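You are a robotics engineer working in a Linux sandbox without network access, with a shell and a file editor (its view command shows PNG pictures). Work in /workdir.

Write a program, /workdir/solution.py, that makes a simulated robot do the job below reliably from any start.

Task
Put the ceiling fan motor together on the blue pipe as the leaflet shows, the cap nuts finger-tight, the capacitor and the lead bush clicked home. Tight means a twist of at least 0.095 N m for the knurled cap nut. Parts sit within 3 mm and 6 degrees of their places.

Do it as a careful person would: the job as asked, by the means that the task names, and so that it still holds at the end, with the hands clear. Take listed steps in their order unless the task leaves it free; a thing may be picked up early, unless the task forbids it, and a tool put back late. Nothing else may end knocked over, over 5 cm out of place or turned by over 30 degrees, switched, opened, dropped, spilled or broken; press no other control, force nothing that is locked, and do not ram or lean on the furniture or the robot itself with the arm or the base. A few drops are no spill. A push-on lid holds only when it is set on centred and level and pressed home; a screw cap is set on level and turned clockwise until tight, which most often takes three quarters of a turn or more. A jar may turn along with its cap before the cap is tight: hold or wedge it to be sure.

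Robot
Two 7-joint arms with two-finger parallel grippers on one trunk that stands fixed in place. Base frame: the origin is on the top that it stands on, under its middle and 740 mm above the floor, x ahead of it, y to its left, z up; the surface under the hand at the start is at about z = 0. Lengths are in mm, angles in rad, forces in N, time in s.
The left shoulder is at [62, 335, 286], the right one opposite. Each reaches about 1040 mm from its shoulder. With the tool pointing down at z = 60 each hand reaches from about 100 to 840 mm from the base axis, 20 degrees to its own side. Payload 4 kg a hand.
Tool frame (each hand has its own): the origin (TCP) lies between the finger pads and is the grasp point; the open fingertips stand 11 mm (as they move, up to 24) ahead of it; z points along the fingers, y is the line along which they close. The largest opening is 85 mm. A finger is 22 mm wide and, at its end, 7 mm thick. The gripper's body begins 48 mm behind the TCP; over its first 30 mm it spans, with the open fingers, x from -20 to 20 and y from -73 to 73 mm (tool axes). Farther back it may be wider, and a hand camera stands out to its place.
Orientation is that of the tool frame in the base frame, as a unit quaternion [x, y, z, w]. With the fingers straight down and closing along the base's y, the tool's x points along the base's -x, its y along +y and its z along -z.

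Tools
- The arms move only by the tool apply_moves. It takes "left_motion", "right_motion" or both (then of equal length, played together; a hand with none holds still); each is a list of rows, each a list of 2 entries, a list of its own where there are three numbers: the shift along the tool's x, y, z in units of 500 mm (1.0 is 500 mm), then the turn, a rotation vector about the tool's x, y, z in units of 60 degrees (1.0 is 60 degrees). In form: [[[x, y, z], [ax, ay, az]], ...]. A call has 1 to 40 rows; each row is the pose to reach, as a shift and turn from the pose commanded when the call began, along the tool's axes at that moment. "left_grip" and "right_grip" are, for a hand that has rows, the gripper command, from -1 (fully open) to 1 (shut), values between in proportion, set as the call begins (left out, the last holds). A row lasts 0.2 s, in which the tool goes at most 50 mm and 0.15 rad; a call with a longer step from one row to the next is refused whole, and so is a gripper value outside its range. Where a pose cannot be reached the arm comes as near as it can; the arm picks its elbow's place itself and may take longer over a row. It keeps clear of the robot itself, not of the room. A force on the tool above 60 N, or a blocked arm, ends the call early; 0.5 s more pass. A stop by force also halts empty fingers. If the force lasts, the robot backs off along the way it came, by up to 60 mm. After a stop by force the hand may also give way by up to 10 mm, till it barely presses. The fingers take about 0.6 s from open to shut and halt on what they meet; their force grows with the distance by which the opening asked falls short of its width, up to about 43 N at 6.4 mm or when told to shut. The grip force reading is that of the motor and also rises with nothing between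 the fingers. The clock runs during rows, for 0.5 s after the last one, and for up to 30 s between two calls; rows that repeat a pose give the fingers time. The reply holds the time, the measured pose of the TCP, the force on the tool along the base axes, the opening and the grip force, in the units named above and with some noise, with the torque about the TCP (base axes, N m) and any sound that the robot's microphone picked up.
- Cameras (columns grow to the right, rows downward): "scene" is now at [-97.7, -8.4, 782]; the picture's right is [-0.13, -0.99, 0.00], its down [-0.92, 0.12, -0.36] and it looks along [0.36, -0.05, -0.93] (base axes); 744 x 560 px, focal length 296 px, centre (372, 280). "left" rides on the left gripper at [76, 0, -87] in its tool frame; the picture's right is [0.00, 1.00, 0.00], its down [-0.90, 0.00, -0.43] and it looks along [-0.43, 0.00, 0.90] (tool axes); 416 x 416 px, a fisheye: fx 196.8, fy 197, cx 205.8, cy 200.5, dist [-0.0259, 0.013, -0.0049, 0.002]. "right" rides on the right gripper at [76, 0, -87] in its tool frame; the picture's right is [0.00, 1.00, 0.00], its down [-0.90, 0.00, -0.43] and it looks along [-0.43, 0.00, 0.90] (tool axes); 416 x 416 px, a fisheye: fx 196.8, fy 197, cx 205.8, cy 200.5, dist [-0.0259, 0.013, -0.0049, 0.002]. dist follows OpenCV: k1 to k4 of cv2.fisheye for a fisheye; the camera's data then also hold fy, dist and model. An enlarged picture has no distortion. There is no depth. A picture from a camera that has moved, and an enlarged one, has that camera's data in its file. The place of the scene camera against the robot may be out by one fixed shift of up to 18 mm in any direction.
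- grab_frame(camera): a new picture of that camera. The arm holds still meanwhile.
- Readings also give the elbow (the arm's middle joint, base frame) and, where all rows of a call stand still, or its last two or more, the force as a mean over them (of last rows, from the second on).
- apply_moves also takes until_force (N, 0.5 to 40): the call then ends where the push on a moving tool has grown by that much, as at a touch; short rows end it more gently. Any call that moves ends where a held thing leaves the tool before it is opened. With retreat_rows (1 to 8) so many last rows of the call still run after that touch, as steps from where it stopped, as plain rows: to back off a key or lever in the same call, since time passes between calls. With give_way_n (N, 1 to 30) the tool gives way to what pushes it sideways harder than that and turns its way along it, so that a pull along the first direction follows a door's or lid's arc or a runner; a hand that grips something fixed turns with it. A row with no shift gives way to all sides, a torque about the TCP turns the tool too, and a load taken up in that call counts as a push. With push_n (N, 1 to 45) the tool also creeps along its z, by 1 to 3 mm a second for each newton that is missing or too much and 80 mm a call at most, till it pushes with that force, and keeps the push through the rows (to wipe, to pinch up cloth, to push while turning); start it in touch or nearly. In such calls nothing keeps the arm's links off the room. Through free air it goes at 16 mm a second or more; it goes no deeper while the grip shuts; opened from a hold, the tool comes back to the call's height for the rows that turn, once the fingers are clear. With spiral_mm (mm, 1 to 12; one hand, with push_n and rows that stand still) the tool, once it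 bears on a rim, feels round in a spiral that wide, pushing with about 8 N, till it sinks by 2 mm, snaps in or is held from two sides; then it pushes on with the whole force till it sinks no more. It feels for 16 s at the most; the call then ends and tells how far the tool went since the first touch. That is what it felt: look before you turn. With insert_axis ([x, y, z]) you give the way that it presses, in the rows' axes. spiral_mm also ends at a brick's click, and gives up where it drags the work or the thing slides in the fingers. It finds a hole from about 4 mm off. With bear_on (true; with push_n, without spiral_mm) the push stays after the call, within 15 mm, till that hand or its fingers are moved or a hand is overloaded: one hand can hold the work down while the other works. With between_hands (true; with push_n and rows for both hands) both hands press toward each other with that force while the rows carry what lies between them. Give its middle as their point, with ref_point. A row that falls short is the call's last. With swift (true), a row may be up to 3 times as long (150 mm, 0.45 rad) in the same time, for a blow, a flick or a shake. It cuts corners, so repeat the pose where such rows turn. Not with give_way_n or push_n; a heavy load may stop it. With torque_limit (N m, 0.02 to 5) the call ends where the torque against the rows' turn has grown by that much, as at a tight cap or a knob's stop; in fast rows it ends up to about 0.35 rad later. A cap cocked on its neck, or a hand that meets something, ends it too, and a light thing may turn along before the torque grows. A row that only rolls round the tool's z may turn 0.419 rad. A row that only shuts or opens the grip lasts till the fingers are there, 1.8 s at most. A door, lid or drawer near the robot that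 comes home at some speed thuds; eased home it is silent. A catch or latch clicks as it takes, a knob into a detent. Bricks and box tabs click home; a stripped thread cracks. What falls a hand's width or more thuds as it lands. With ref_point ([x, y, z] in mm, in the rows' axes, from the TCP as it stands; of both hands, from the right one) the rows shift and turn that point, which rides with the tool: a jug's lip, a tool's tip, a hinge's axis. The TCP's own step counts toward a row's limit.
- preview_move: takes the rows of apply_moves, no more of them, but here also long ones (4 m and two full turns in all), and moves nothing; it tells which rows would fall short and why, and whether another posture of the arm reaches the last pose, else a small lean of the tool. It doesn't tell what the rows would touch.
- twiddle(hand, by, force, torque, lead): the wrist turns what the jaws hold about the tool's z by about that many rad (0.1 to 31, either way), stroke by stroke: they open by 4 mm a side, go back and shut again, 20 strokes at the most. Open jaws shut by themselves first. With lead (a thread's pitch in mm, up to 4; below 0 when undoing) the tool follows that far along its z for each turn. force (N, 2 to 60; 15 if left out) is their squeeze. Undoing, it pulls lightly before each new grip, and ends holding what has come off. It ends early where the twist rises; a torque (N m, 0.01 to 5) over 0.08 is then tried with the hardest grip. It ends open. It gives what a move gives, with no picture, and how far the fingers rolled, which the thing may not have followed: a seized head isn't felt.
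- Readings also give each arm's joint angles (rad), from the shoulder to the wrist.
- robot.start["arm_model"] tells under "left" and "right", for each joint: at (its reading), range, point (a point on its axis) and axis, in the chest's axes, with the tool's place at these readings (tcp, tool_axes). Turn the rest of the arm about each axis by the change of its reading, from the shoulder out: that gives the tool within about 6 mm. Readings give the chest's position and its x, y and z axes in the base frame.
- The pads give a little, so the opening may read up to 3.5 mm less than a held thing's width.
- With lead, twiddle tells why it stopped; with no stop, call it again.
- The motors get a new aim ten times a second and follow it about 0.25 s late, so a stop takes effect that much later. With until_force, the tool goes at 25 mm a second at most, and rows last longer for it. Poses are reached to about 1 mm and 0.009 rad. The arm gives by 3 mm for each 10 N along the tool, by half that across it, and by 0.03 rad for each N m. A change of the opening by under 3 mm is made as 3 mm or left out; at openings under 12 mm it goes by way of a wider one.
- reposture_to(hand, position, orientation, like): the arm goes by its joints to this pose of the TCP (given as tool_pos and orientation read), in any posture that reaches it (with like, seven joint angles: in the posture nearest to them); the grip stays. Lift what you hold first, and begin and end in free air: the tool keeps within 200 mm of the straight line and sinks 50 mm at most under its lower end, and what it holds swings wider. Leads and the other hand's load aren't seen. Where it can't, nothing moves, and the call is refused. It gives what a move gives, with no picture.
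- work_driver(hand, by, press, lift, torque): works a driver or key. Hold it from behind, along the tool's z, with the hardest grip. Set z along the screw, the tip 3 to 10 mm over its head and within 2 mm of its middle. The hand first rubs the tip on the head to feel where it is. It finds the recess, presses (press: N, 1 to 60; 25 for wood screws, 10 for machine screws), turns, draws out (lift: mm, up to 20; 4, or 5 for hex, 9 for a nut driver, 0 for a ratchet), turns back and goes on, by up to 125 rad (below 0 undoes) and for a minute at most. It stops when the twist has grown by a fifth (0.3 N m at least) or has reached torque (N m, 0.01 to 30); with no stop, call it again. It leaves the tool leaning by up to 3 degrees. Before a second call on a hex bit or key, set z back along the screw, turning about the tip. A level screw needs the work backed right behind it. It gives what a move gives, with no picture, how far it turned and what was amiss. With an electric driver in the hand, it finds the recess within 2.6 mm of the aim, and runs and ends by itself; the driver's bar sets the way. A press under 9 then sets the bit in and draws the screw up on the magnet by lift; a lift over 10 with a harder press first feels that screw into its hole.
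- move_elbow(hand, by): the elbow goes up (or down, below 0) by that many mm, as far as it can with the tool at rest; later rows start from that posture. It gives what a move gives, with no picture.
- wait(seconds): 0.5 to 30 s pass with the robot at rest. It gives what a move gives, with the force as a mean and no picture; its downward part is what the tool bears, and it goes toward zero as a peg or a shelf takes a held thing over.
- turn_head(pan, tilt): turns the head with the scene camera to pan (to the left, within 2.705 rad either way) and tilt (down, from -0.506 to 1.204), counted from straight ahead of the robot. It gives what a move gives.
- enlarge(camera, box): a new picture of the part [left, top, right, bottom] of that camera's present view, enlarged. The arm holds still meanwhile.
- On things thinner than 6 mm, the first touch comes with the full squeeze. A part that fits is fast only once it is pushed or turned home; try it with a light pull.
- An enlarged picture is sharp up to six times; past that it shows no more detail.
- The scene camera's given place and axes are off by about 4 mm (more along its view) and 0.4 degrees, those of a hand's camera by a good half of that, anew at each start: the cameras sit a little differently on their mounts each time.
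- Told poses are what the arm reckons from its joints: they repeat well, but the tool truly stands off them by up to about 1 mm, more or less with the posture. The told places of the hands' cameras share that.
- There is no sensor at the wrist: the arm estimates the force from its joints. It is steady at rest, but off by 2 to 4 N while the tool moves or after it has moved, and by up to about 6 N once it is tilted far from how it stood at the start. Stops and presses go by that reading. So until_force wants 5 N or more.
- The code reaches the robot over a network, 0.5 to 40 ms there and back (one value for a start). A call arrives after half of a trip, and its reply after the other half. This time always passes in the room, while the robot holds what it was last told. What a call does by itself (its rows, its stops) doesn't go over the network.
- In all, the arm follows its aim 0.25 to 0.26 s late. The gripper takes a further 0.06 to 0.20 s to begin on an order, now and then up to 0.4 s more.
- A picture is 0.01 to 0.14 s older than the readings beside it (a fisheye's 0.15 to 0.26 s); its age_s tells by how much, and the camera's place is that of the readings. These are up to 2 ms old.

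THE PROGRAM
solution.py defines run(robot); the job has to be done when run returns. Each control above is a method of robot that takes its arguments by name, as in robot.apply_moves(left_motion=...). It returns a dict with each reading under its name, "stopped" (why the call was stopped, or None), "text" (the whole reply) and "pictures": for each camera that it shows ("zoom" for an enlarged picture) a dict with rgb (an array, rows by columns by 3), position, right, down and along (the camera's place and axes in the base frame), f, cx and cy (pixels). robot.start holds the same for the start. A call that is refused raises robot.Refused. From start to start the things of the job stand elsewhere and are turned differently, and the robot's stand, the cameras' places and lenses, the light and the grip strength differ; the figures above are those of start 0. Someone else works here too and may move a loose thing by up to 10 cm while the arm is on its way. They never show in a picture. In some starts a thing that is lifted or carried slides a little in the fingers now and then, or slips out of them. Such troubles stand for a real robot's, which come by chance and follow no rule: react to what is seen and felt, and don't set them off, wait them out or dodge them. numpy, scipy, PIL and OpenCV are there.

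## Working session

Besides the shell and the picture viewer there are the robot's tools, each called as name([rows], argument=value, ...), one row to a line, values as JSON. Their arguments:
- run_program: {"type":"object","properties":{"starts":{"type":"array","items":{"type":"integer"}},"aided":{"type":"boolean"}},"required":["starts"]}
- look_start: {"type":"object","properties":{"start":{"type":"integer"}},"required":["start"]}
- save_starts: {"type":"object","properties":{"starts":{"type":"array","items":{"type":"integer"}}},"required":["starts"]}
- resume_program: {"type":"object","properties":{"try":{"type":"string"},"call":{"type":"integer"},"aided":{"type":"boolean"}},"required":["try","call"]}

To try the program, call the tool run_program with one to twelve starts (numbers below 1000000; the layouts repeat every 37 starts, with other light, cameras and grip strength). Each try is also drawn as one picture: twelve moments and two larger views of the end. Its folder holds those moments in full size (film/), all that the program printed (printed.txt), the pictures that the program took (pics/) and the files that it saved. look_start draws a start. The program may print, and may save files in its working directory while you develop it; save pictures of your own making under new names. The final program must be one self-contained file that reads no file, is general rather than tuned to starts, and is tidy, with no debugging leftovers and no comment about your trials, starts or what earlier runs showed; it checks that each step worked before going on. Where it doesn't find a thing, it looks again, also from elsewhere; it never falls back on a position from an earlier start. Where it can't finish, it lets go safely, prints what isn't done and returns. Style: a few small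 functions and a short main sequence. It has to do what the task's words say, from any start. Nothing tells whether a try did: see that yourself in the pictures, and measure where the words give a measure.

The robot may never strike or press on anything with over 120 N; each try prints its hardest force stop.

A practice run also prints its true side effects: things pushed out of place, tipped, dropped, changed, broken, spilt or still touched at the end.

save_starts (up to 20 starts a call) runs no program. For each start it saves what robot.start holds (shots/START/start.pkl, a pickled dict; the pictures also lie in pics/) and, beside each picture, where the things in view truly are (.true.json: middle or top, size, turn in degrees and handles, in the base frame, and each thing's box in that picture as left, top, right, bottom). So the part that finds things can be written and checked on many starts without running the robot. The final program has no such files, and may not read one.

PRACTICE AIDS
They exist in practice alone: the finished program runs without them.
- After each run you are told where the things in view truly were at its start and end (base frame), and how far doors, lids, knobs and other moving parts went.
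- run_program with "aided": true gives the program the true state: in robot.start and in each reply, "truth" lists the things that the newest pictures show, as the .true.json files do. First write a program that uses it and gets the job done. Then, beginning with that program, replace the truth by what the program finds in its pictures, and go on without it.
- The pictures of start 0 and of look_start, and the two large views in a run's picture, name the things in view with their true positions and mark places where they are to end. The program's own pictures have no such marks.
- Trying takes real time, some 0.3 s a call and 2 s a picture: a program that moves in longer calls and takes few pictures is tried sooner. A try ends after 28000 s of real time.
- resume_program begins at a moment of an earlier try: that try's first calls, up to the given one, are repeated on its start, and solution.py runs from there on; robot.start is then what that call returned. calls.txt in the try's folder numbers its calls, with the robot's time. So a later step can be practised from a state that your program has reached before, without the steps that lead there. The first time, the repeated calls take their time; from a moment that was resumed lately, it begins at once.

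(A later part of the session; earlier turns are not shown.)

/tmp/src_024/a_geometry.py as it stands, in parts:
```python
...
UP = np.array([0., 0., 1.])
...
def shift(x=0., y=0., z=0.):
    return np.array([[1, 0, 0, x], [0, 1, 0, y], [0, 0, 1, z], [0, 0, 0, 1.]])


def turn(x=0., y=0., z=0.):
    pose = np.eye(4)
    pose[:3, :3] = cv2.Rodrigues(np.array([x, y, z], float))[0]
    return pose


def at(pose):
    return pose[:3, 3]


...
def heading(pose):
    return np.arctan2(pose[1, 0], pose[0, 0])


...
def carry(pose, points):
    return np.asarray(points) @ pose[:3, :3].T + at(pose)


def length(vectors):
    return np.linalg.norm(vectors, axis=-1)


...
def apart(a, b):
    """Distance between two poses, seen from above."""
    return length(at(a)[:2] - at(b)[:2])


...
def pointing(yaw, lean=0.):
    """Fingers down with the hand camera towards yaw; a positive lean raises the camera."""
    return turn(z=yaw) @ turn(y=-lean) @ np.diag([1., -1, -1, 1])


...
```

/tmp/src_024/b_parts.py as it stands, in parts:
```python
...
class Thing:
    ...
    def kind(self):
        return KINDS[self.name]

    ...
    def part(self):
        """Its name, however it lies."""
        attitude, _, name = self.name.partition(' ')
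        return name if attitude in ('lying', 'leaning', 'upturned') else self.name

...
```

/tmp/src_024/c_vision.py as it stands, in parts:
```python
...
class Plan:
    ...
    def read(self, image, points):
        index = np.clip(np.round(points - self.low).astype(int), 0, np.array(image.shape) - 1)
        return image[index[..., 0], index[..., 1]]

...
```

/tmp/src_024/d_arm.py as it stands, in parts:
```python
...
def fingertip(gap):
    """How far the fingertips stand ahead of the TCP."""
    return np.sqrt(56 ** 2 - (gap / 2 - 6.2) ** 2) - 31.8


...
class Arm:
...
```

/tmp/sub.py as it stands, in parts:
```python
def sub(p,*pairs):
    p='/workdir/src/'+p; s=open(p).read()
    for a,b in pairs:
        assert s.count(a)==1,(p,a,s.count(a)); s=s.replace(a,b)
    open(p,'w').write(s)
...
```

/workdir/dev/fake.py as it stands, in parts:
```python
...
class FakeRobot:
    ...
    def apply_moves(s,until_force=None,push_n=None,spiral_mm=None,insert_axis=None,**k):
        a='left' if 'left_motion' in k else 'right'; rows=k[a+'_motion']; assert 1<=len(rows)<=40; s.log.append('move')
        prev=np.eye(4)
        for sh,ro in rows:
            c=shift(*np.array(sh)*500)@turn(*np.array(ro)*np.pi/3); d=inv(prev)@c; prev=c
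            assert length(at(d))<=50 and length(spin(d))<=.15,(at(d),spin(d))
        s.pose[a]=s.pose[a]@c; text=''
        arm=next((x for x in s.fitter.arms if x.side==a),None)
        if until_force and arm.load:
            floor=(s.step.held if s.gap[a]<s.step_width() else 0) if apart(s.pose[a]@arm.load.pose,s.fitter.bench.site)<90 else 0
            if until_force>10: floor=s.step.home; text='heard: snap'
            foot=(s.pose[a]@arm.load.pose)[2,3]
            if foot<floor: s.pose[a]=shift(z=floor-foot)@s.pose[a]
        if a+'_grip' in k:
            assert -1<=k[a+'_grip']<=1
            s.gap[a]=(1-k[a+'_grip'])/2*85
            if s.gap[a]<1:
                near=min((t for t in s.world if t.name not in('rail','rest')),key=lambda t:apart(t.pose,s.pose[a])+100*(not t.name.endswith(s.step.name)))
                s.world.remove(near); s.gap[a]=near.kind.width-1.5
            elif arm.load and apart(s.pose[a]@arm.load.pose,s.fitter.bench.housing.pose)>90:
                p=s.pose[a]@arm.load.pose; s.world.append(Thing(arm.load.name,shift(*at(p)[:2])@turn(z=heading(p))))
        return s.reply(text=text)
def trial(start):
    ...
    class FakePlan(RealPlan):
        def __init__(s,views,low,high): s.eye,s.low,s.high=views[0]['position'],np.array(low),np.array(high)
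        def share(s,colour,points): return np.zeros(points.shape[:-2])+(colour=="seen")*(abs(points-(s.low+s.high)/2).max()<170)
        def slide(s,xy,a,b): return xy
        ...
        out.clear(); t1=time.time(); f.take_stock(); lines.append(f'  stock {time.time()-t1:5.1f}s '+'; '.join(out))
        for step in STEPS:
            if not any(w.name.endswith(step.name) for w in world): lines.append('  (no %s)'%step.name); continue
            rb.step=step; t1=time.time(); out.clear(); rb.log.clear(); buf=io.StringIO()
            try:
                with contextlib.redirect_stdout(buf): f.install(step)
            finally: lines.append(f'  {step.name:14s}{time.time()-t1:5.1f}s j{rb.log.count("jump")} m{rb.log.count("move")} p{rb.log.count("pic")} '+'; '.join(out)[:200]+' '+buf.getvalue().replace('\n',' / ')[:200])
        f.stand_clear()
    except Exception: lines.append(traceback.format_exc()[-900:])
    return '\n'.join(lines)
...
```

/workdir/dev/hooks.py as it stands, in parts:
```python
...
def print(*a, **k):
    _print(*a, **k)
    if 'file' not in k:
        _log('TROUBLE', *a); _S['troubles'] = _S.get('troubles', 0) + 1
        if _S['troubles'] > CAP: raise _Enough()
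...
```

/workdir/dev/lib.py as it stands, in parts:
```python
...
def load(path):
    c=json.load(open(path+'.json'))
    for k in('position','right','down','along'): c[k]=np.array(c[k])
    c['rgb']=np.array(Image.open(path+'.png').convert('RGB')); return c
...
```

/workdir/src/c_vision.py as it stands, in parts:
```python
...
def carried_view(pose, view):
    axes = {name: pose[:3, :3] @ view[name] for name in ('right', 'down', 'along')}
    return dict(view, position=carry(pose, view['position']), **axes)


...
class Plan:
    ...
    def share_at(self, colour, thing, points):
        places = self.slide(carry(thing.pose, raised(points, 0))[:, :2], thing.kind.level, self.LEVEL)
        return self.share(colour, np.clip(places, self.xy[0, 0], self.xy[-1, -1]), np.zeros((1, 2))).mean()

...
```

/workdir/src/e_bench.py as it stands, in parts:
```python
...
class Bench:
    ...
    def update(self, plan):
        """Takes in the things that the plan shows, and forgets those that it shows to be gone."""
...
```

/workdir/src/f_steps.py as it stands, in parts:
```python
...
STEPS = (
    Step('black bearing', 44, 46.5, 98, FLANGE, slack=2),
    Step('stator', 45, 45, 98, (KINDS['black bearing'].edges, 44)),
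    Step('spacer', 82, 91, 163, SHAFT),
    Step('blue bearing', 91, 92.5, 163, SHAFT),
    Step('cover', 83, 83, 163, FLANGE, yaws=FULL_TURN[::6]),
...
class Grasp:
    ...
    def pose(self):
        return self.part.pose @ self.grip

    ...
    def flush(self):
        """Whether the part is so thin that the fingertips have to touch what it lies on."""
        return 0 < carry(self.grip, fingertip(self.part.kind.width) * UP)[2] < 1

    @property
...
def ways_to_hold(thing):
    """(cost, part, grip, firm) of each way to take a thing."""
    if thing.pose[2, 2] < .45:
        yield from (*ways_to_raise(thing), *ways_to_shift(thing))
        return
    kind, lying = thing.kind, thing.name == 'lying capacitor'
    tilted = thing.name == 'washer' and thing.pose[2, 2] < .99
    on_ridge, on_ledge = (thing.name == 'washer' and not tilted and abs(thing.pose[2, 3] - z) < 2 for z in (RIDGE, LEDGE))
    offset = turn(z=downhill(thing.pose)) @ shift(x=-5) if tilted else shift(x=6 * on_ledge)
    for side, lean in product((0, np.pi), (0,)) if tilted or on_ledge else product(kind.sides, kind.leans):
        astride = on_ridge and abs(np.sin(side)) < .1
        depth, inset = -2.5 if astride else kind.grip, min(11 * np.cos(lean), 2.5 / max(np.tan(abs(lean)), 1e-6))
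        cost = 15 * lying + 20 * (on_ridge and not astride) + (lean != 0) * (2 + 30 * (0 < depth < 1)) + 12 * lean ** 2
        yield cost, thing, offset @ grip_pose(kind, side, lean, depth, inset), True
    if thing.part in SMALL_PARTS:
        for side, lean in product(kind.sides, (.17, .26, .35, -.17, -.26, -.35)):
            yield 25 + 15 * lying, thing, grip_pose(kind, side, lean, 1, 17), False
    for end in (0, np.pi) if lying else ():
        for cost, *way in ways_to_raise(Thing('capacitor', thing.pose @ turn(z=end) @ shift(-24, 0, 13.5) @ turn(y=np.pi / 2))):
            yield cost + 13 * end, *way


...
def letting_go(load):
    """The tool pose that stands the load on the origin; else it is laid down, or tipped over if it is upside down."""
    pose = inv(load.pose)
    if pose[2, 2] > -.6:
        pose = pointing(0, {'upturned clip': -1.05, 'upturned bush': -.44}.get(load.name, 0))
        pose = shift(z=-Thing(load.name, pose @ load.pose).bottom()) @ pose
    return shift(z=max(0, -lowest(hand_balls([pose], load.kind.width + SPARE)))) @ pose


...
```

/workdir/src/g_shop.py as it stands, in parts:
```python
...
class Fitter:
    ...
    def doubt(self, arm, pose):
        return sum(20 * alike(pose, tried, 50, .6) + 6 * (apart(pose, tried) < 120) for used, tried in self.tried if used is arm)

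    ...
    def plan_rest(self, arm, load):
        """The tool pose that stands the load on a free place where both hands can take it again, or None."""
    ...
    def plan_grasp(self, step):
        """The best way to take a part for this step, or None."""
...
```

```bash
cd /workdir && python3 - <<'E'
s=open('dev/fake.py').read()
s=s.replace('''def share(s,colour,points): return np.zeros(points.shape[:-2])+(colour=="seen")*(abs(points-(s.low+s.high)/2).max()<170)''','''def share_at(s,colour,thing,points): return (colour=="seen")*(abs(at(thing.pose)[:2]-(s.low+s.high)/2).max()<170-thing.kind.radius)
        def covered(s,places): return np.ones(len(places),bool)''')
s=s.replace("s.pose[a]=s.pose[a]@c; text=''","s.pose[a]=s.pose[a]@(np.eye(4) if until_force==8 and 6.5<length(at(c))<7.5 else c); text=''")
open('dev/fake.py','w').write(s)
E
OMP_NUM_THREADS=1 python3 dev/fake.py 0 13 | cut -c1-200
cat > /tmp/pg.py <<'E'
exec(open('/workdir/dev/lib.py').read())
def fitter(run,idx):
    st=pickle.load(open(f'/workdir/runs/{run}/states.pkl','rb'))[idx]; f=Fitter.__new__(Fitter); b=f.bench=Bench.__new__(Bench); vars(b).update(st['bench'])
    b.loose,b.fixed=([Thing(*t) for t in st[k]] for k in('loose','fixed')); b.housing=b.fixed[1]; f.tried=[]; f.eyes=[]; f.arms=[]
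    s0=pickle.load(open('/workdir/shots/0/start.pkl','rb'))
    for side in 'left','right':
        a=Arm.__new__(Arm); a.side=side; a.left=1 if side=='left' else -1; a.shoulder=np.array([60.,330*a.left,286]); a.parked=True; a.load=None; a.gap=85
        p=shift(*s0[side+'_tool_pos']); p[:3,:3]=Rotation.from_quat(s0[side+'_orientation']).as_matrix(); a.lens=carried_view(inv(p),s0['pictures'][side]); a.pose=p; f.arms.append(a)
    return f
def show(g): return 'NONE' if g is None else '%s tool %s lean %.0f yaw %.0f firm %s flush %s'%(g.arm.side,at(g.pose),np.degrees(np.arccos(-g.pose[2,2])),np.degrees(heading(g.pose)),g.firm,g.flush)
if __name__=='__main__':
    f=fitter('024_start22',8)
    for k in range(5):
        t=time.time(); g=f.plan_grasp(STEPS[8]); print(show(g),'%.1fs'%(time.time()-t)); f.tried.append((g.arm,g.pose))
    f=fitter('024_start30',11); f.bench.loose=[t for t in f.bench.loose if t.name!='nut']; site=f.bench.site
    for r in 120,95,80:
      for a in range(0,360,45):
        nut=Thing('nut',shift(*at(site)[:2]+r*np.array([.55,-.835]),6.9)@turn(z=np.radians(a))@turn(y=np.pi/2)@shift(z=-7.5)); f.bench.loose.append(nut)
        t=time.time(); g=f.plan_grasp(STEPS[11]); rest=g and f.plan_rest(g.arm,g.load)
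        print(r,a,show(g),'|',None if rest is None else (at(rest),'lean %.0f'%np.degrees(np.arccos(-rest[2,2])),at(rest@g.load.pose),(rest@g.load.pose)[:3,2]),'%.1fs'%(time.time()-t)); f.bench.loose.remove(nut)
E
OMP_NUM_THREADS=1 python3 /tmp/pg.py | sed 's/array//g'
```

```text
== 0 prepare 2s jumps 18 unseen 898  missing: nut, nut
, in take_stock
    self.empty_pipe()
    ~~~~~~~~~~~~~~~^^
  File "/workdir/src/g_shop.py", line 573, in empty_pipe
    self.put_back_housing()
    ~~~~~~~~~~~~~~~~~~~~~^^
  File "/workdir/src/g_shop.py", line 579, in put_back_housing
    self.install(HOUSING)
    ~~~~~~~~~~~~^^^^^^^^^
  File "/workdir/src/g_shop.py", line 553, in install
    self.handle(step)
    ~~~~~~~~~~~^^^^^^
  File "/workdir/dev/fake.py", line 96, in handle
    def handle(s,step): rb.step=step; super().handle(step)
                                      ~~~~~~~~~~~~~~^^^^^^
  File "/workdir/src/g_shop.py", line 520, in handle
    self.pick(step)
    ~~~~~~~~~^^^^^^
  File "/workdir/src/g_shop.py", line 394, in pick
    grasp = self.sight(step)
  File "/workdir/src/g_shop.py", line 389, in sight
    raise Missing(f'no {step.name} was found where it can be taken')
Missing: no housing was found where it can be taken

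== 13 prepare 2s jumps 18 unseen 809 rest(FALSE 308,-106) missing: washer, nut
  stock   0.2s look 337,123 r(309,107); look 117,373 r(188,331)
  black bearing   0.9s j3 m14 p5 r pick black bearing lean 0 swing 1.1 
  stator          0.8s j7 m14 p7 l pick stator lean 0 swing -1.3 
  spacer          0.8s j3 m15 p5 l pick spacer lean 0 swing -1.0 
  blue bearing    0.7s j3 m15 p5 l pick blue bearing lean 0 swing -1.3 
  cover           0.6s j3 m15 p6 l pick cover lean 10 swing -0.2 
  washer          0.9s j6 m15 p5 r pick washer lean 10 swing 1.3 
  washer          0.7s j3 m15 p5 r pick washer lean 20 swing 1.3 
  washer          0.8s j5 m15 p5 r pick washer lean 43 swing 1.3 
  washer          0.7s j4 m15 p5 r pick washer lean 30 swing 1.3 
  nut             2.3s j6 m14 p4 l pick nut lean 0 swing 0.4 
~~~~~~~~~~^^^^^^
  File "/workdir/src/g_shop.py", line 522, in handle
    return self.put(arm, step, seat)
           ~~~~~~~~^^^^^^^^^^^^^^^^^
  File "/workdir/src/g_shop.py", line 472, in put
    start_thread(arm)
    ~~~~~~~~~~~~^^^^^
  File "/workdir/src/g_shop.py", line 159, in start_thread
    arm.call('apply_moves', push_n=6, **arm.rows([arm.pose @ turn(z=.35 * k) for k in (1, 2)]))
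    ~~~~~~~~^^^^^^^^^^^^^^^^^^^^^^^^^^^^^^^^^^^^^^^^^^^^^^^^^^^^^^^^^^^^^^^^^^^^^^^^^^^^^^^^^^^
  File "/workdir/src/d_arm.py", line 39, in call
    self.reply = getattr(self.robot, control)(**arguments)
                 ~~~~~~~~~~~~~~~~~~~~~~~~~~~~^^^^^^^^^^^^^
  File "/workdir/dev/fake.py", line 51, in apply_moves
    assert length(at(d))<=50 and length(spin(d))<=.15,(at(d),spin(d))
           ^^^^^^^^^^^^^^^^^^^^^^^^^^^^^^^^^^^^^^^^^^
AssertionError: (array([0., 0., 0.]), array([0.  , 0.  , 0.35]))

right tool [176.37 371.42  37.7 ] lean 43 yaw -78 firm True flush False 0.1s
right tool [176.37 371.42  37.7 ] lean 43 yaw 102 firm True flush False 0.1s
right tool [176.37 371.42  37.7 ] lean 43 yaw -78 firm True flush False 0.1s
right tool [176.37 371.42  37.7 ] lean 43 yaw 102 firm True flush False 0.1s
left tool [184.1  387.29  40.7 ] lean 43 yaw 27 firm True flush False 0.2s
120 0 right tool [460.58  -4.15  27.48] lean 25 yaw 0 firm True flush False | (([277.61,   1.43,  32.28]), 'lean 0', ([274.22,  -4.44,   6.33]), ([0.45, 0.78, 0.43])) 0.8s
120 45 left tool [447.45 -10.07  29.86] lean 30 yaw -120 firm True flush False | (([277.61,   1.43,  33.  ]), 'lean 0', ([275.67, -10.33,  13.27]), ([ 0.26,  0.84, -0.48])) 1.2s
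120 90 left tool [450.87  -8.24  29.11] lean 10 yaw -90 firm True flush False | (([452.61, 276.43,  30.75]), 'lean 0', ([449.05, 282.59,   9.44]), ([ 0.49, -0.85, -0.17])) 1.5s
120 135 left tool [450.87  -4.15  27.6 ] lean 0 yaw -45 firm True flush False | (([227.61,   1.43,  27.7 ]), 'lean 0', ([221.11,   5.18,   7.  ]), ([ 0.87, -0.5 ,  0.  ])) 1.5s
120 180 right tool [455.68  -4.15  29.9 ] lean 20 yaw -0 firm True flush False | (([202.61,  26.43,  32.41]), 'lean 0', ([193.59,  31.64,  11.72]), ([ 0.81, -0.47, -0.34])) 1.3s
120 225 left tool [437.81 -17.21  25.92] lean 44 yaw -135 firm True flush False | (([318.1 , -40.04,  25.97]), 'lean 46', ([327.61, -23.57,   0.  ]), ([-0., -0.,  1.])) 0.5s
120 270 left tool [450.87 -13.85  27.48] lean 25 yaw -90 firm True flush False | (([252.61,   1.43,  32.28]), 'lean 0', ([249.22,   7.31,   6.33]), ([ 0.45, -0.78,  0.43])) 1.2s
120 315 right tool [457.73 -11.01  27.48] lean 25 yaw -45 firm True flush False | (([277.61,   1.43,  32.28]), 'lean 0', ([274.22,  -4.44,   6.33]), ([0.45, 0.78, 0.43])) 0.8s
95 0 right tool [440.52  13.33  29.9 ] lean 20 yaw -45 firm True flush False | (([252.61,   1.43,  31.8 ]), 'lean 0', ([253.86,  -3.97,   6.72]), ([0.22, 0.94, 0.24])) 1.3s
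95 45 left tool [439.53  12.56  29.9 ] lean 20 yaw -60 firm True flush False | (([252.61,   1.43,  30.89]), 'lean 0', ([244.49,   5.11,   8.29]), ([ 0.69, -0.71, -0.09])) 1.7s
95 90 left tool [438.37  12.08  29.9 ] lean 20 yaw -75 firm True flush False | (([202.61, -23.57,  32.32]), 'lean 0', ([192.44, -21.63,  11.54]), ([ 0.91, -0.26, -0.33])) 1.6s
95 135 right tool [440.52  13.33  29.9 ] lean 20 yaw -45 firm True flush False | (([202.61,  26.43,  32.41]), 'lean 0', ([193.59,  31.64,  11.72]), ([ 0.81, -0.47, -0.34])) 1.2s
95 180 right tool [440.52  13.33  29.9 ] lean 20 yaw -45 firm True flush False | (([202.61,  26.43,  31.8 ]), 'lean 0', ([197.3 ,  34.78,  10.36]), ([ 0.71, -0.66, -0.24])) 1.3s
95 225 left tool [439.53  12.56  29.9 ] lean 20 yaw -60 firm True flush False | (([477.61, 251.43,  30.89]), 'lean 0', ([479.15, 258.68,   6.96]), ([ 0.24, -0.97,  0.09])) 1.7s
95 270 left tool [437.12   7.02  27.48] lean 25 yaw -90 firm True flush False | (([252.61,   1.43,  32.28]), 'lean 0', ([249.22,   7.31,   6.33]), ([ 0.45, -0.78,  0.43])) 1.2s
95 315 right tool [443.98   9.86  27.48] lean 25 yaw -45 firm True flush False | (([277.61,   1.43,  32.28]), 'lean 0', ([274.22,  -4.44,   6.33]), ([0.45, 0.78, 0.43])) 0.8s
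80 0 left tool [436.35  16.29  27.4 ] lean 20 yaw -60 firm False flush False | (([252.61,   1.43,  32.55]), 'lean 0', ([252.26,  13.82,   6.87]), ([ 0.52, -0.84,  0.17])) 1.8s
80 45 right tool [434.43  19.62  28.6 ] lean 43 yaw -60 firm True flush False | (([227.61,  26.43,  31.67]), 'lean 0', ([217.  ,  28.67,   9.53]), ([ 0.65, -0.74, -0.18])) 1.4s
80 90 right tool [434.43  19.62  28.6 ] lean 43 yaw -60 firm True flush False | (([277.61,   1.43,  33.54]), 'lean 0', ([286.56,   9.43,  14.5 ]), ([-0.75, -0.3 , -0.59])) 1.1s
80 135 right tool [434.43  19.62  28.6 ] lean 43 yaw -60 firm True flush False | (([277.61,   1.43,  33.61]), 'lean 0', ([281.9 ,  12.75,  15.08]), ([-0.13, -0.74, -0.66])) 1.1s
80 180 right tool [434.43  19.62  28.6 ] lean 43 yaw -60 firm True flush False | (([202.61,   1.43,  32.57]), 'lean 0', ([196.11,  10.83,  11.66]), ([ 0.87, -0.37, -0.34])) 1.4s
80 225 left tool [436.35  16.29  27.4 ] lean 20 yaw -60 firm False flush False | (([252.61,   1.43,  32.02]), 'lean 0', ([241.32,   3.28,   6.96]), ([ 0.69, -0.71,  0.09])) 1.7s
80 270 left tool [436.35  16.29  27.4 ] lean 20 yaw -60 firm False flush False | (([252.61,   1.43,  33.19]), 'lean 0', ([243.11,  11.24,   6.58]), ([ 0.45, -0.84,  0.3 ])) 1.6s
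80 315 right tool [438.84  19.29  27.03] lean 35 yaw -45 firm True flush False | (([277.61,   1.43,  34.61]), 'lean 0', ([274.54,  -3.89,   5.73]), ([0.41, 0.71, 0.57])) 0.6s
```

```bash
cd /workdir && python3 - <<'E'
exec(open('/tmp/sub.py').read())
sub('f_steps.py',("""        return 0 < carry(self.grip, fingertip(self.part.kind.width) * UP)[2] < 1
""","""        tips = carry(self.grip, [(x, 0, fingertip(self.part.kind.width)) for x in (-11, 11)])
        return self.part.name == 'washer' and tips[:, 2].min() > 0
"""),
("""        depth, inset = -2.5 if astride else kind.grip, min(11 * np.cos(lean), 2.5 / max(np.tan(abs(lean)), 1e-6))
        cost = 15 * lying + 20 * (on_ridge and not astride) + (lean != 0) * (2 + 30 * (0 < depth < 1)) + 12 * lean ** 2
""","""        depth, flush = -2.5 if astride else kind.grip, thing.name == 'washer' and not astride
        inset = min(11 * np.cos(lean), (.5 if flush else 2.5) / max(np.tan(abs(lean)), 1e-6))
        cost = 15 * lying + 10 * flush + (lean != 0) * (2 + 20 * flush) + 12 * lean ** 2
"""),
("""    pose = inv(load.pose)
    if pose[2, 2] > -.6:
        pose = pointing(0, {'upturned clip': -1.05, 'upturned bush': -.44}.get(load.name, 0))
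""","""    pose, lean = inv(load.pose), {'upturned clip': -1.05, 'upturned bush': -.44}.get(load.name, 0)
    if pose[2, 2] > (-.6 if lean else -.35):
        pose = pointing(0, lean)
"""))
sub('g_shop.py',("+ 6 * (apart(pose, tried) < 120)","+ 10 * (apart(pose, tried) < 120)"))
E
sed -i 's/and length(spin(d))<=.15,/and length(spin(d))<=(.419 if abs(spin(d)[:2]).max()+length(at(d))<1e-6 else .15),/' dev/fake.py
sed -i 's/except Exception: lines.append(traceback.format_exc()\[-900:\])/except Exception: lines.append(traceback.format_exc()[-600:]+str(out))/' dev/fake.py
OMP_NUM_THREADS=1 python3 dev/fake.py 0 13 | cut -c1-600;OMP_NUM_THREADS=1 python3 /tmp/pg.py | sed 's/array//g' | head -14
```

```text
== 0 prepare 2s jumps 18 unseen 898  missing: nut, nut
kdir/src/g_shop.py", line 553, in install
    self.handle(step)
    ~~~~~~~~~~~^^^^^^
  File "/workdir/dev/fake.py", line 96, in handle
    def handle(s,step): rb.step=step; super().handle(step)
                                      ~~~~~~~~~~~~~~^^^^^^
  File "/workdir/src/g_shop.py", line 520, in handle
    self.pick(step)
    ~~~~~~~~~^^^^^^
  File "/workdir/src/g_shop.py", line 394, in pick
    grasp = self.sight(step)
  File "/workdir/src/g_shop.py", line 389, in sight
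    raise Missing(f'no {step.name} was found where it can be taken')
Missing: no housing was found where it can be taken
['look 404,23 l(447,23)', 'look 374,-186 l(358,-158)', 'look 124,-366 l(195,-324)', 'look 134,353 l(171,375)', 'look 194,-456 r(231,-477)', 'look 204,443 l(241,465)', 'look 424,-86 l(408,-58)', 'look 104,-526 r(187,-526)', 'look 104,503 l(187,504)', 'look 104,-16 l(88,11)', 'look 664,-336 r(591,-377)', 'look 344,-326 r(316,-309)', 'r pick housing lean 0 swing 0.9', 'set down [ 459. -456.]', 'look 336,-12 r(336,30)', 'r pick nut lean 20 EDGE swing 0.9', 'set down [259. 119.]', 'look 336,-12 r(320,-40)', 'r pick housing lean 0 swing -0.3', 'SURVEY', 'look 336,-12 r(203,64)', 'look 414,-16 r(435,
== 13 prepare 2s jumps 18 unseen 809 rest(FALSE 308,-106) missing: washer, nut
  stock   0.3s look 337,123 r(309,107); look 117,373 r(188,331)
  black bearing   1.0s j3 m14 p5 r pick black bearing lean 0 swing 1.1 
  stator          0.9s j7 m14 p7 l pick stator lean 0 swing -1.3 
  spacer          0.8s j3 m15 p5 l pick spacer lean 0 swing -1.0 
  blue bearing    0.7s j3 m15 p5 l pick blue bearing lean 0 swing -1.3 
  cover           0.6s j3 m15 p6 l pick cover lean 10 swing -0.2 
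  washer          0.9s j6 m15 p5 r pick washer lean 10 swing 1.3 
  washer          0.8s j3 m15 p5 r pick washer lean 20 swing 1.3 
  washer          0.9s j5 m15 p5 r pick washer lean 43 swing 1.3 
  washer          1.2s j4 m16 p5 r pick washer lean 30 swing 1.2 
  nut             2.4s j6 m19 p5 l pick nut lean 0 swing 0.4 
  nut             3.4s j13 m31 p7 r pick nut lean 20 swing 1.9; set down [367. -22.]; r pick nut lean 0 swing 0.8 
  nut             3.5s j9 m32 p7 l pick nut lean 43 swing 0.9; set down [ 392. -147.]; l pick nut lean 0 swing -1.0 
  nut             3.3s j8 m32 p7 r pick nut lean 20 swing 1.5; set down [392. -47.]; r pick nut lean 0 swing 0.7 
  clip            0.1s j3 m15 p5 r pick clip lean 10 swing 0.2 
  capacitor       2.1s j14 m39 p8 l pick lying capacitor lean 0 swing -1.3; set down [417. 403.]; l pick lying capacitor lean 25 swing -0.2; set down [ 317. -247.]; l pick capacitor lean 0 swing -1.2 
  bush            1.9s j6 m28 p7 l pick bush lean 20 swing -1.7; set down [392. -47.]; l pick bush lean 0 swing -0.8 
right tool [176.37 371.42  37.7 ] lean 43 yaw -78 firm True flush False 0.1s
right tool [176.37 371.42  37.7 ] lean 43 yaw 102 firm True flush False 0.1s
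left tool [182.18 386.33  40.7 ] lean 43 yaw 27 firm True flush True 0.2s
left tool [182.66 379.48  40.7 ] lean 43 yaw -18 firm True flush True 0.1s
right tool [173.7  382.82  42.  ] lean 20 yaw 132 firm True flush True 0.2s
120 0 right tool [460.58  -4.15  27.48] lean 25 yaw 0 firm True flush False | (([184.79,  61.72,  19.5 ]), 'lean 65', ([202.61,  51.43,   2.29]), ([-0.,  0.,  1.])) 0.3s
120 45 left tool [447.45 -10.07  29.86] lean 30 yaw -120 firm True flush False | (([277.61,   1.43,  33.  ]), 'lean 0', ([275.67, -10.33,  13.27]), ([ 0.26,  0.84, -0.48])) 1.3s
120 90 left tool [450.87  -8.24  29.11] lean 10 yaw -90 firm True flush False | (([452.61, 276.43,  30.75]), 'lean 0', ([449.05, 282.59,   9.44]), ([ 0.49, -0.85, -0.17])) 1.7s
120 135 left tool [450.87  -4.15  27.6 ] lean 0 yaw -45 firm True flush False | (([227.61,   1.43,  27.7 ]), 'lean 0', ([221.11,   5.18,   7.  ]), ([ 0.87, -0.5 ,  0.  ])) 1.6s
120 180 right tool [455.68  -4.15  29.9 ] lean 20 yaw -0 firm True flush False | (([202.61,  26.43,  32.41]), 'lean 0', ([193.59,  31.64,  11.72]), ([ 0.81, -0.47, -0.34])) 1.3s
120 225 left tool [437.81 -17.21  25.92] lean 44 yaw -135 firm True flush False | (([318.1 , -40.04,  25.97]), 'lean 46', ([327.61, -23.57,   0.  ]), ([-0., -0.,  1.])) 0.5s
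120 270 left tool [450.87 -13.85  27.48] lean 25 yaw -90 firm True flush False | (([184.79, -58.86,  19.5 ]), 'lean 65', ([202.61, -48.57,   2.29]), ([ 0., -0.,  1.])) 0.3s
120 315 right tool [457.73 -11.01  27.48] lean 25 yaw -45 firm True flush False | (([184.79,  61.72,  19.5 ]), 'lean 65', ([202.61,  51.43,   2.29]), ([-0.,  0.,  1.])) 0.3s
95 0 right tool [440.52  13.33  29.9 ] lean 20 yaw -45 firm True flush False | (([252.61,   1.43,  31.8 ]), 'lean 0', ([253.86,  -3.97,   6.72]), ([0.22, 0.94, 0.24])) 1.2s
```

```bash
cd /workdir; ls; wc -l src/*; cat build.sh; ls runs | tail -20; df -h /workdir | tail -1; free -m
```

```text
__pycache__
build.sh
dev
pics
runs
shots
solution.py
src
start0
  107 src/a_geometry.py
  162 src/b_parts.py
  317 src/c_vision.py
  149 src/d_arm.py
  144 src/e_bench.py
  195 src/f_steps.py
  614 src/g_shop.py
 1688 total
#!/bin/bash
# build.sh final | dev | fast  [steps to do] [cap on troubles] [run to resume] [step to resume at] [extra hook file]
cd /workdir
cat src/*.py | sed -e :a -e '/^\n*$/{$d;N;ba' -e '}' > solution.py
if [ "$1" != final ]; then (echo; echo "FAST, UPTO, CAP = $([ "$1" = fast ] && echo True || echo False), ${2:-None}, ${3:-10}"
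  if [ -n "$4" ] && [ "$4" != - ]; then python3 -c "
import pickle,base64,zlib,sys
st=pickle.load(open('runs/$4/states.pkl','rb'))[$5]; print('resume at call',st['call'],file=sys.stderr)
print('FROM, STATE = $5,',repr(base64.b64encode(zlib.compress(pickle.dumps(st))).decode()))"; else echo "STATE = None"; fi
  cat dev/hooks.py $6) >> solution.py; fi
python3 -m py_compile solution.py && wc -l solution.py
022_start45
023_start11
023_start18
023_start19
023_start3
024_start20
024_start21
024_start22
024_start23
024_start24
024_start25
024_start26
024_start27
024_start28
024_start29
024_start30
024_start31
025_start30
026_start30
027_start30
/dev/vda        252G  4.5G   77G   6% /
               total        used        free      shared  buff/cache   available
Mem:            3984         328        3583          13         304        3656
Swap:              0           0           0
```

```bash
cd /workdir; cat src/a_geometry* src/b_parts*
```

```text
"""Puts the ceiling fan motor together on the blue pipe, in the order of its leaflet.

Lengths are in mm and angles in rad. A pose is a 4 x 4 matrix in the base frame. The pose
of a part has its origin in the middle of the part's foot and its z along the part's axis.
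"""
from contextlib import suppress
from dataclasses import dataclass, replace
from itertools import islice, product

import cv2
import numpy as np
from numpy.linalg import inv
from scipy.ndimage import gaussian_filter1d
from scipy.spatial.transform import Rotation

UP = np.array([0., 0., 1.])
FULL_TURN = tuple(np.arange(24) * np.pi / 12)


class Failed(Exception):
    """A move or a step did not work."""


class Missing(Failed):
    """No part was found that can be taken."""


class NoWay(Failed):
    """The robot has refused a move."""


# ---------------------------------------------------------------- poses

def shift(x=0., y=0., z=0.):
    return np.array([[1, 0, 0, x], [0, 1, 0, y], [0, 0, 1, z], [0, 0, 0, 1.]])


def turn(x=0., y=0., z=0.):
    pose = np.eye(4)
    pose[:3, :3] = cv2.Rodrigues(np.array([x, y, z], float))[0]
    return pose


def at(pose):
    return pose[:3, 3]


def spin(pose):
    return Rotation.from_matrix(pose[:3, :3]).as_rotvec()


def heading(pose):
    return np.arctan2(pose[1, 0], pose[0, 0])


def downhill(pose):
    """The heading, in the pose's own frame, towards which it is tilted."""
    return np.arctan2(-pose[2, 1], -pose[2, 0])


def carry(pose, points):
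    return np.asarray(points) @ pose[:3, :3].T + at(pose)


def length(vectors):
    return np.linalg.norm(vectors, axis=-1)


def unit(vectors):
    return vectors / length(vectors)[..., None]


def apart(a, b):
    """Distance between two poses, seen from above."""
    return length(at(a)[:2] - at(b)[:2])


def alike(a, b, distance, angle):
    return length(at(a) - at(b)) < distance and np.trace(a[:3, :3].T @ b[:3, :3]) > 1 + 2 * np.cos(angle)


def at_height(pose, z):
    return shift(z=z - pose[2, 3]) @ pose


def pointing(yaw, lean=0.):
    """Fingers down with the hand camera towards yaw; a positive lean raises the camera."""
    return turn(z=yaw) @ turn(y=-lean) @ np.diag([1., -1, -1, 1])


def ring(radius, x=0., count=16):
    angles = np.arange(count) * 2 * np.pi / count
    return np.column_stack([x + radius * np.cos(angles), radius * np.sin(angles)])


def disc(radius):
    return np.vstack([ring(radius, count=10), ring(radius / 2, count=5)])


def patch(xs, ys):
    return np.array(list(product(xs, ys)), float)


def raised(points, z):
    return np.column_stack([points, np.full(len(points), z)])


# ---------------------------------------------------------------- the things on the table

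@dataclass
class Kind:
    """What a thing looks like, what room it takes and how it is held."""
    solids: tuple             # upright tubes: x, y, inner radius, outer radius, bottom, top
    level: float              # height of the marks
    marks: tuple = ()         # (colour, points seen from above), the first round; '-red' is any but red
    yaws: tuple = (0.,)       # headings that look different
    least: float = .5         # how well the marks must agree
    edges: tuple = ()
    mouth: tuple = ()         # an edge that is not seen when it is upside down
    width: float = 0.         # between the pads
    grip: float = 2.          # height of the fingertips over the foot
    sides: tuple = FULL_TURN  # where the hand camera may be
    leans: tuple = (0, .17, -.17, .35, -.35, .52, -.52, .75, -.75)
    lean: float = .55         # how far the hand may lean against the axis while fitting it

    @property
    def radius(self):
        return max(np.hypot(x, y) + outer for x, y, _, outer, _, _ in self.solids)

    @property
    def height(self):
        return max(solid[-1] for solid in self.solids)


def rod(radius, top, x=0., y=0., bottom=0.):
    return x, y, -1e3, radius, bottom, top


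def edge(contrast, *profile, xy=(0, 0)):
    """The outline of a turned shape, a profile of (radius, height); a radius below 0 is a hole's."""
    return np.array(contrast), np.array(profile, float), np.array([*xy, 0.])


LIGHT, RED, BRASS, BLUE, STEEL = np.array([[.6, .6, .6], [.8, -.8, 0], [.4, .4, -.8], [-.6, 0, .6], [0, .5, .8]])
PIPE = np.array([-.8, .3, .5])
STUDS = 53.4 * np.array([(1, 1), (-1, -1), (1, -1), (-1, 1)])
STUD_ENDS = tuple(edge(STEEL, (2.4, 59.5), (3, 58.9), (3, 52), xy=xy) for xy in STUDS)
ON_PIPE = 38.    # height of the housing's foot
RIDGE, LEDGE = 15., 8.    # heights of the washers' rail
CUP = 31.5       # from the shaft to the cup of the clip
HALF_TURN = tuple(np.arange(36) * np.pi / 36)

LEAFLET = Kind(
    (rod(100, 0),), 10, yaws=tuple(np.radians(a + b) for a in range(0, 360, 90) for b in range(-15, 16, 3)),
    marks=(('neutral', disc(8)), ('neutral', patch((-6, 4), range(-195, 196, 15))),
           ('table', patch((-22,), range(-195, 196, 15))), ('table', patch((-10, 0), (-240, 240)))))
KINDS = {
    'pipe': Kind(
        ((0, 0, 59.5, 69.5, 0, 48.5), *(rod(14, 4, x) for x in (-82, 82))), 48.5,
        edges=(edge(PIPE, (69.5, 0), (69.5, 48.5)), edge(-LIGHT, (59.5, 48.5)), edge(-PIPE, (-59.5, 0), (-59.5, 48.5)))),
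    'housing': Kind(
        (rod(69, 6), (0, 0, 56.5, 69, 0, 45), (0, 0, 56.5, 83, 32, 45), *(rod(3, 60, *xy, 45) for xy in STUDS)), 45,
        least=.3, width=42, grip=7, leans=(0,),
        marks=(('ruddy', ring(75, count=32)), ('grey', ring(61, count=32)), ('-ruddy', ring(61)), ('-ruddy', ring(92))),
        edges=(edge(RED, (83, 45)), edge(-RED, (66.2, 45)), edge(LIGHT, (21.05, 12)))),
    'cover': Kind(
        (rod(83, 3.6), rod(63, 11), rod(23, 24)), 3, width=45, grip=13,
        marks=(('ruddy', np.vstack([ring(79, count=32), ring(58)])), ('-ruddy', ring(88, count=32)), ('-copper', ring(46))),
        edges=(edge(RED, (83, 0), (83, 3.5)), edge(LIGHT, (22.5, 24)),
               *(edge(-RED, (-3.6, 0), (-3.6, 3.5), xy=xy) for xy in STUDS))),
    'stator': Kind(
        (rod(56, 40), rod(7, 118)), 36, width=12, grip=74,
        edges=(edge(-LIGHT, (3.4, 118)), edge(LIGHT, (11.15, 37)))),
    'leaning stator': Kind(
        (rod(56, 60), rod(35, 122)), 36, least=.42, width=12, grip=74,
        marks=(('warm', np.vstack([ring(46, count=32), ring(31)])), ('-warm', disc(18)), ('-warm', ring(66)))),
    'rail': Kind(
        tuple(rod(24, 11, x) for x in range(-60, 61, 30)), 6, yaws=HALF_TURN,
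        marks=(('warm', disc(10)), ('warm', patch(range(-72, 73, 12), (-16, 16))),
               ('-warm', patch(range(-72, 73, 12), (-29, 29))), ('-warm', patch((-90, 90), (-10, 0, 10))))),
    'rest': Kind(
        (rod(35, 25),), 25,
        marks=(('wood', ring(29)), ('wood', ring(25)), ('wood', ring(18)), ('table', ring(48)))),
    'clip': Kind(
        (rod(11, 16), rod(17, 16, CUP)), 16, yaws=tuple(np.arange(48) * np.pi / 24), width=21, grip=3,
        marks=(('white', ring(8.5)), ('white', ring(15, CUP)), ('-white', disc(3)),
               ('-white', np.vstack([ring(15)[3:-2], ring(21, CUP)[np.r_[-5:6]]]))),
        edges=(edge(LIGHT, (10.5, 16)), edge(-LIGHT, (6.3, 16)), edge(LIGHT, (16.7, 16), xy=(CUP, 0))),
        mouth=edge(-LIGHT, (14, 16), xy=(CUP, 0)), sides=tuple(np.radians((-20, 0, 20, 160, 180, 200)))),
    'lying capacitor': Kind(
        tuple(rod(15, 27, x) for x in (-13, 0, 13)), 17, yaws=HALF_TURN, width=27, grip=4, sides=(0, np.pi),
        marks=(('grey', disc(9)), ('white', patch(range(-20, 21, 5), (-4, 4))),
               ('grey', patch(range(-20, 21, 5), (-9, 9))), ('table', patch(range(-20, 21, 5), (-19, 19))),
               ('-white', patch((-29, 29), (-8, 0, 8))))),
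    'blue bearing': Kind(
        (rod(17.5, 11),), 11, least=.35, width=35,
        marks=(('bluer', ring(12.5)), ('lighter', ring(16)), ('lighter', ring(9)), ('-bluer', ring(7)), ('-lighter', ring(20))),
        edges=(edge(-BLUE, (10.4, 11)), edge(BLUE, (14.7, 11)))),
    'black bearing': Kind(
        (rod(16, 10),), 10, least=.35, width=32, grip=4,
        marks=(('lighter', ring(14.4)), ('lighter', ring(7.5)), ('-bluer', ring(12)),
               *(('-lighter', ring(radius)) for radius in (4, 11, 18))),
        edges=(edge(LIGHT, (8.8, 10)), edge(-LIGHT, (13.2, 10)))),
    'capacitor': Kind(
        (rod(13.5, 48),), 48, width=27, grip=26, lean=.1,
        marks=(('white', ring(12.5)), ('neutral', disc(9)), ('-white', disc(9)), ('-neutral', ring(19)),
               ('table', ring(40))),
        edges=(edge(-LIGHT, (11.4, 48)),)),
    'spacer': Kind(
        (rod(11, 9),), 9, least=.6, width=22,
        marks=(('yellower', ring(9.6)), ('-yellower', disc(2)), *((other, ring(18)) for other in ('-yellower', '-warm', '-white'))),
        edges=(edge(BRASS, (11, 0), (11, 9)), edge(-LIGHT, (8.2, 9)))),
    'bush': Kind(
        (rod(10, 14),), 7, least=.8, width=20, grip=3, lean=.1,
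        marks=(('dark', disc(8)), ('-dark', ring(18)), ('-neutral', ring(21))),
        edges=(edge(-LIGHT, (10, 0), (10, 13), (9, 14)), edge(-LIGHT, (3, 14))), mouth=edge(-LIGHT, (3, 14))),
    'nut': Kind(
        (rod(7, 15),), 7, least=.6, width=13.5, grip=3.5, lean=.1,
        marks=(('brass', disc(5)), ('-brass', ring(14))),
        edges=(edge(BRASS, (6.9, 0), (6.9, 8), (6.7, 10), (5.9, 12.2), (4.5, 13.8), (2.4, 14.8), (0, 15)),)),
    'washer': Kind(
        (rod(7, 3),), 18, width=14, grip=.5, lean=.8,
        marks=(('red', ring(5.2)), ('-red', ring(11))),
        edges=(edge(RED, (7.1, 0), (7.1, 3)), edge(-RED, (-3.3, 0), (-3.3, 3)))),
}
KINDS['upturned clip'] = replace(KINDS['clip'], marks=(), grip=1, sides=(0,), leans=(1.13, 1.))
KINDS['upturned bush'] = replace(KINDS['bush'], marks=(), grip=1, leans=(1.13, 1.),
                                 edges=(edge(-LIGHT, (10, 1), (10, 14)), edge(-LIGHT, (6.4, 14))))
HOUSING_ON_PIPE = replace(KINDS['housing'], level=ON_PIPE + KINDS['housing'].level, least=.5)


@dataclass(eq=False)
class Thing:
    name: str
    pose: np.ndarray
    score: float = 1.    # 0 once it was not there when it was to be taken

    @property
    def kind(self):
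        return KINDS[self.name]

    @property
    def part(self):
        """Its name, however it lies."""
        attitude, _, name = self.name.partition(' ')
        return name if attitude in ('lying', 'leaning', 'upturned') else self.name

    def stands_for(self, old):
        """Whether this is a new sight of an old thing."""
        distance = apart(self.pose, old.pose)
        if self.part == old.part:
            return distance < old.kind.radius + 15
        return distance < 8 and 'rail' not in (self.name, old.name)

    def solids(self):
        """Its tubes in the base frame."""
        tubes = np.array(self.kind.solids, float)
        middles = carry(self.pose, raised(tubes[:, :2], 0))
        return np.column_stack([middles[:, :2], tubes[:, 2:4], tubes[:, 4:] + self.pose[2, 3]])

    def bottom(self):
        return min(carry(self.pose, raised(ring(outer, x), z))[:, 2].min() for x, _, _, outer, *ends in self.kind.solids for z in ends)

    def rims(self):
        """Points round it and under it."""
        rims = [raised(ring(outer, x, 12), min(top, 30)) for x, _, _, outer, _, top in self.kind.solids]
        return carry(self.pose, np.vstack([*rims, np.zeros(3)]))
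```

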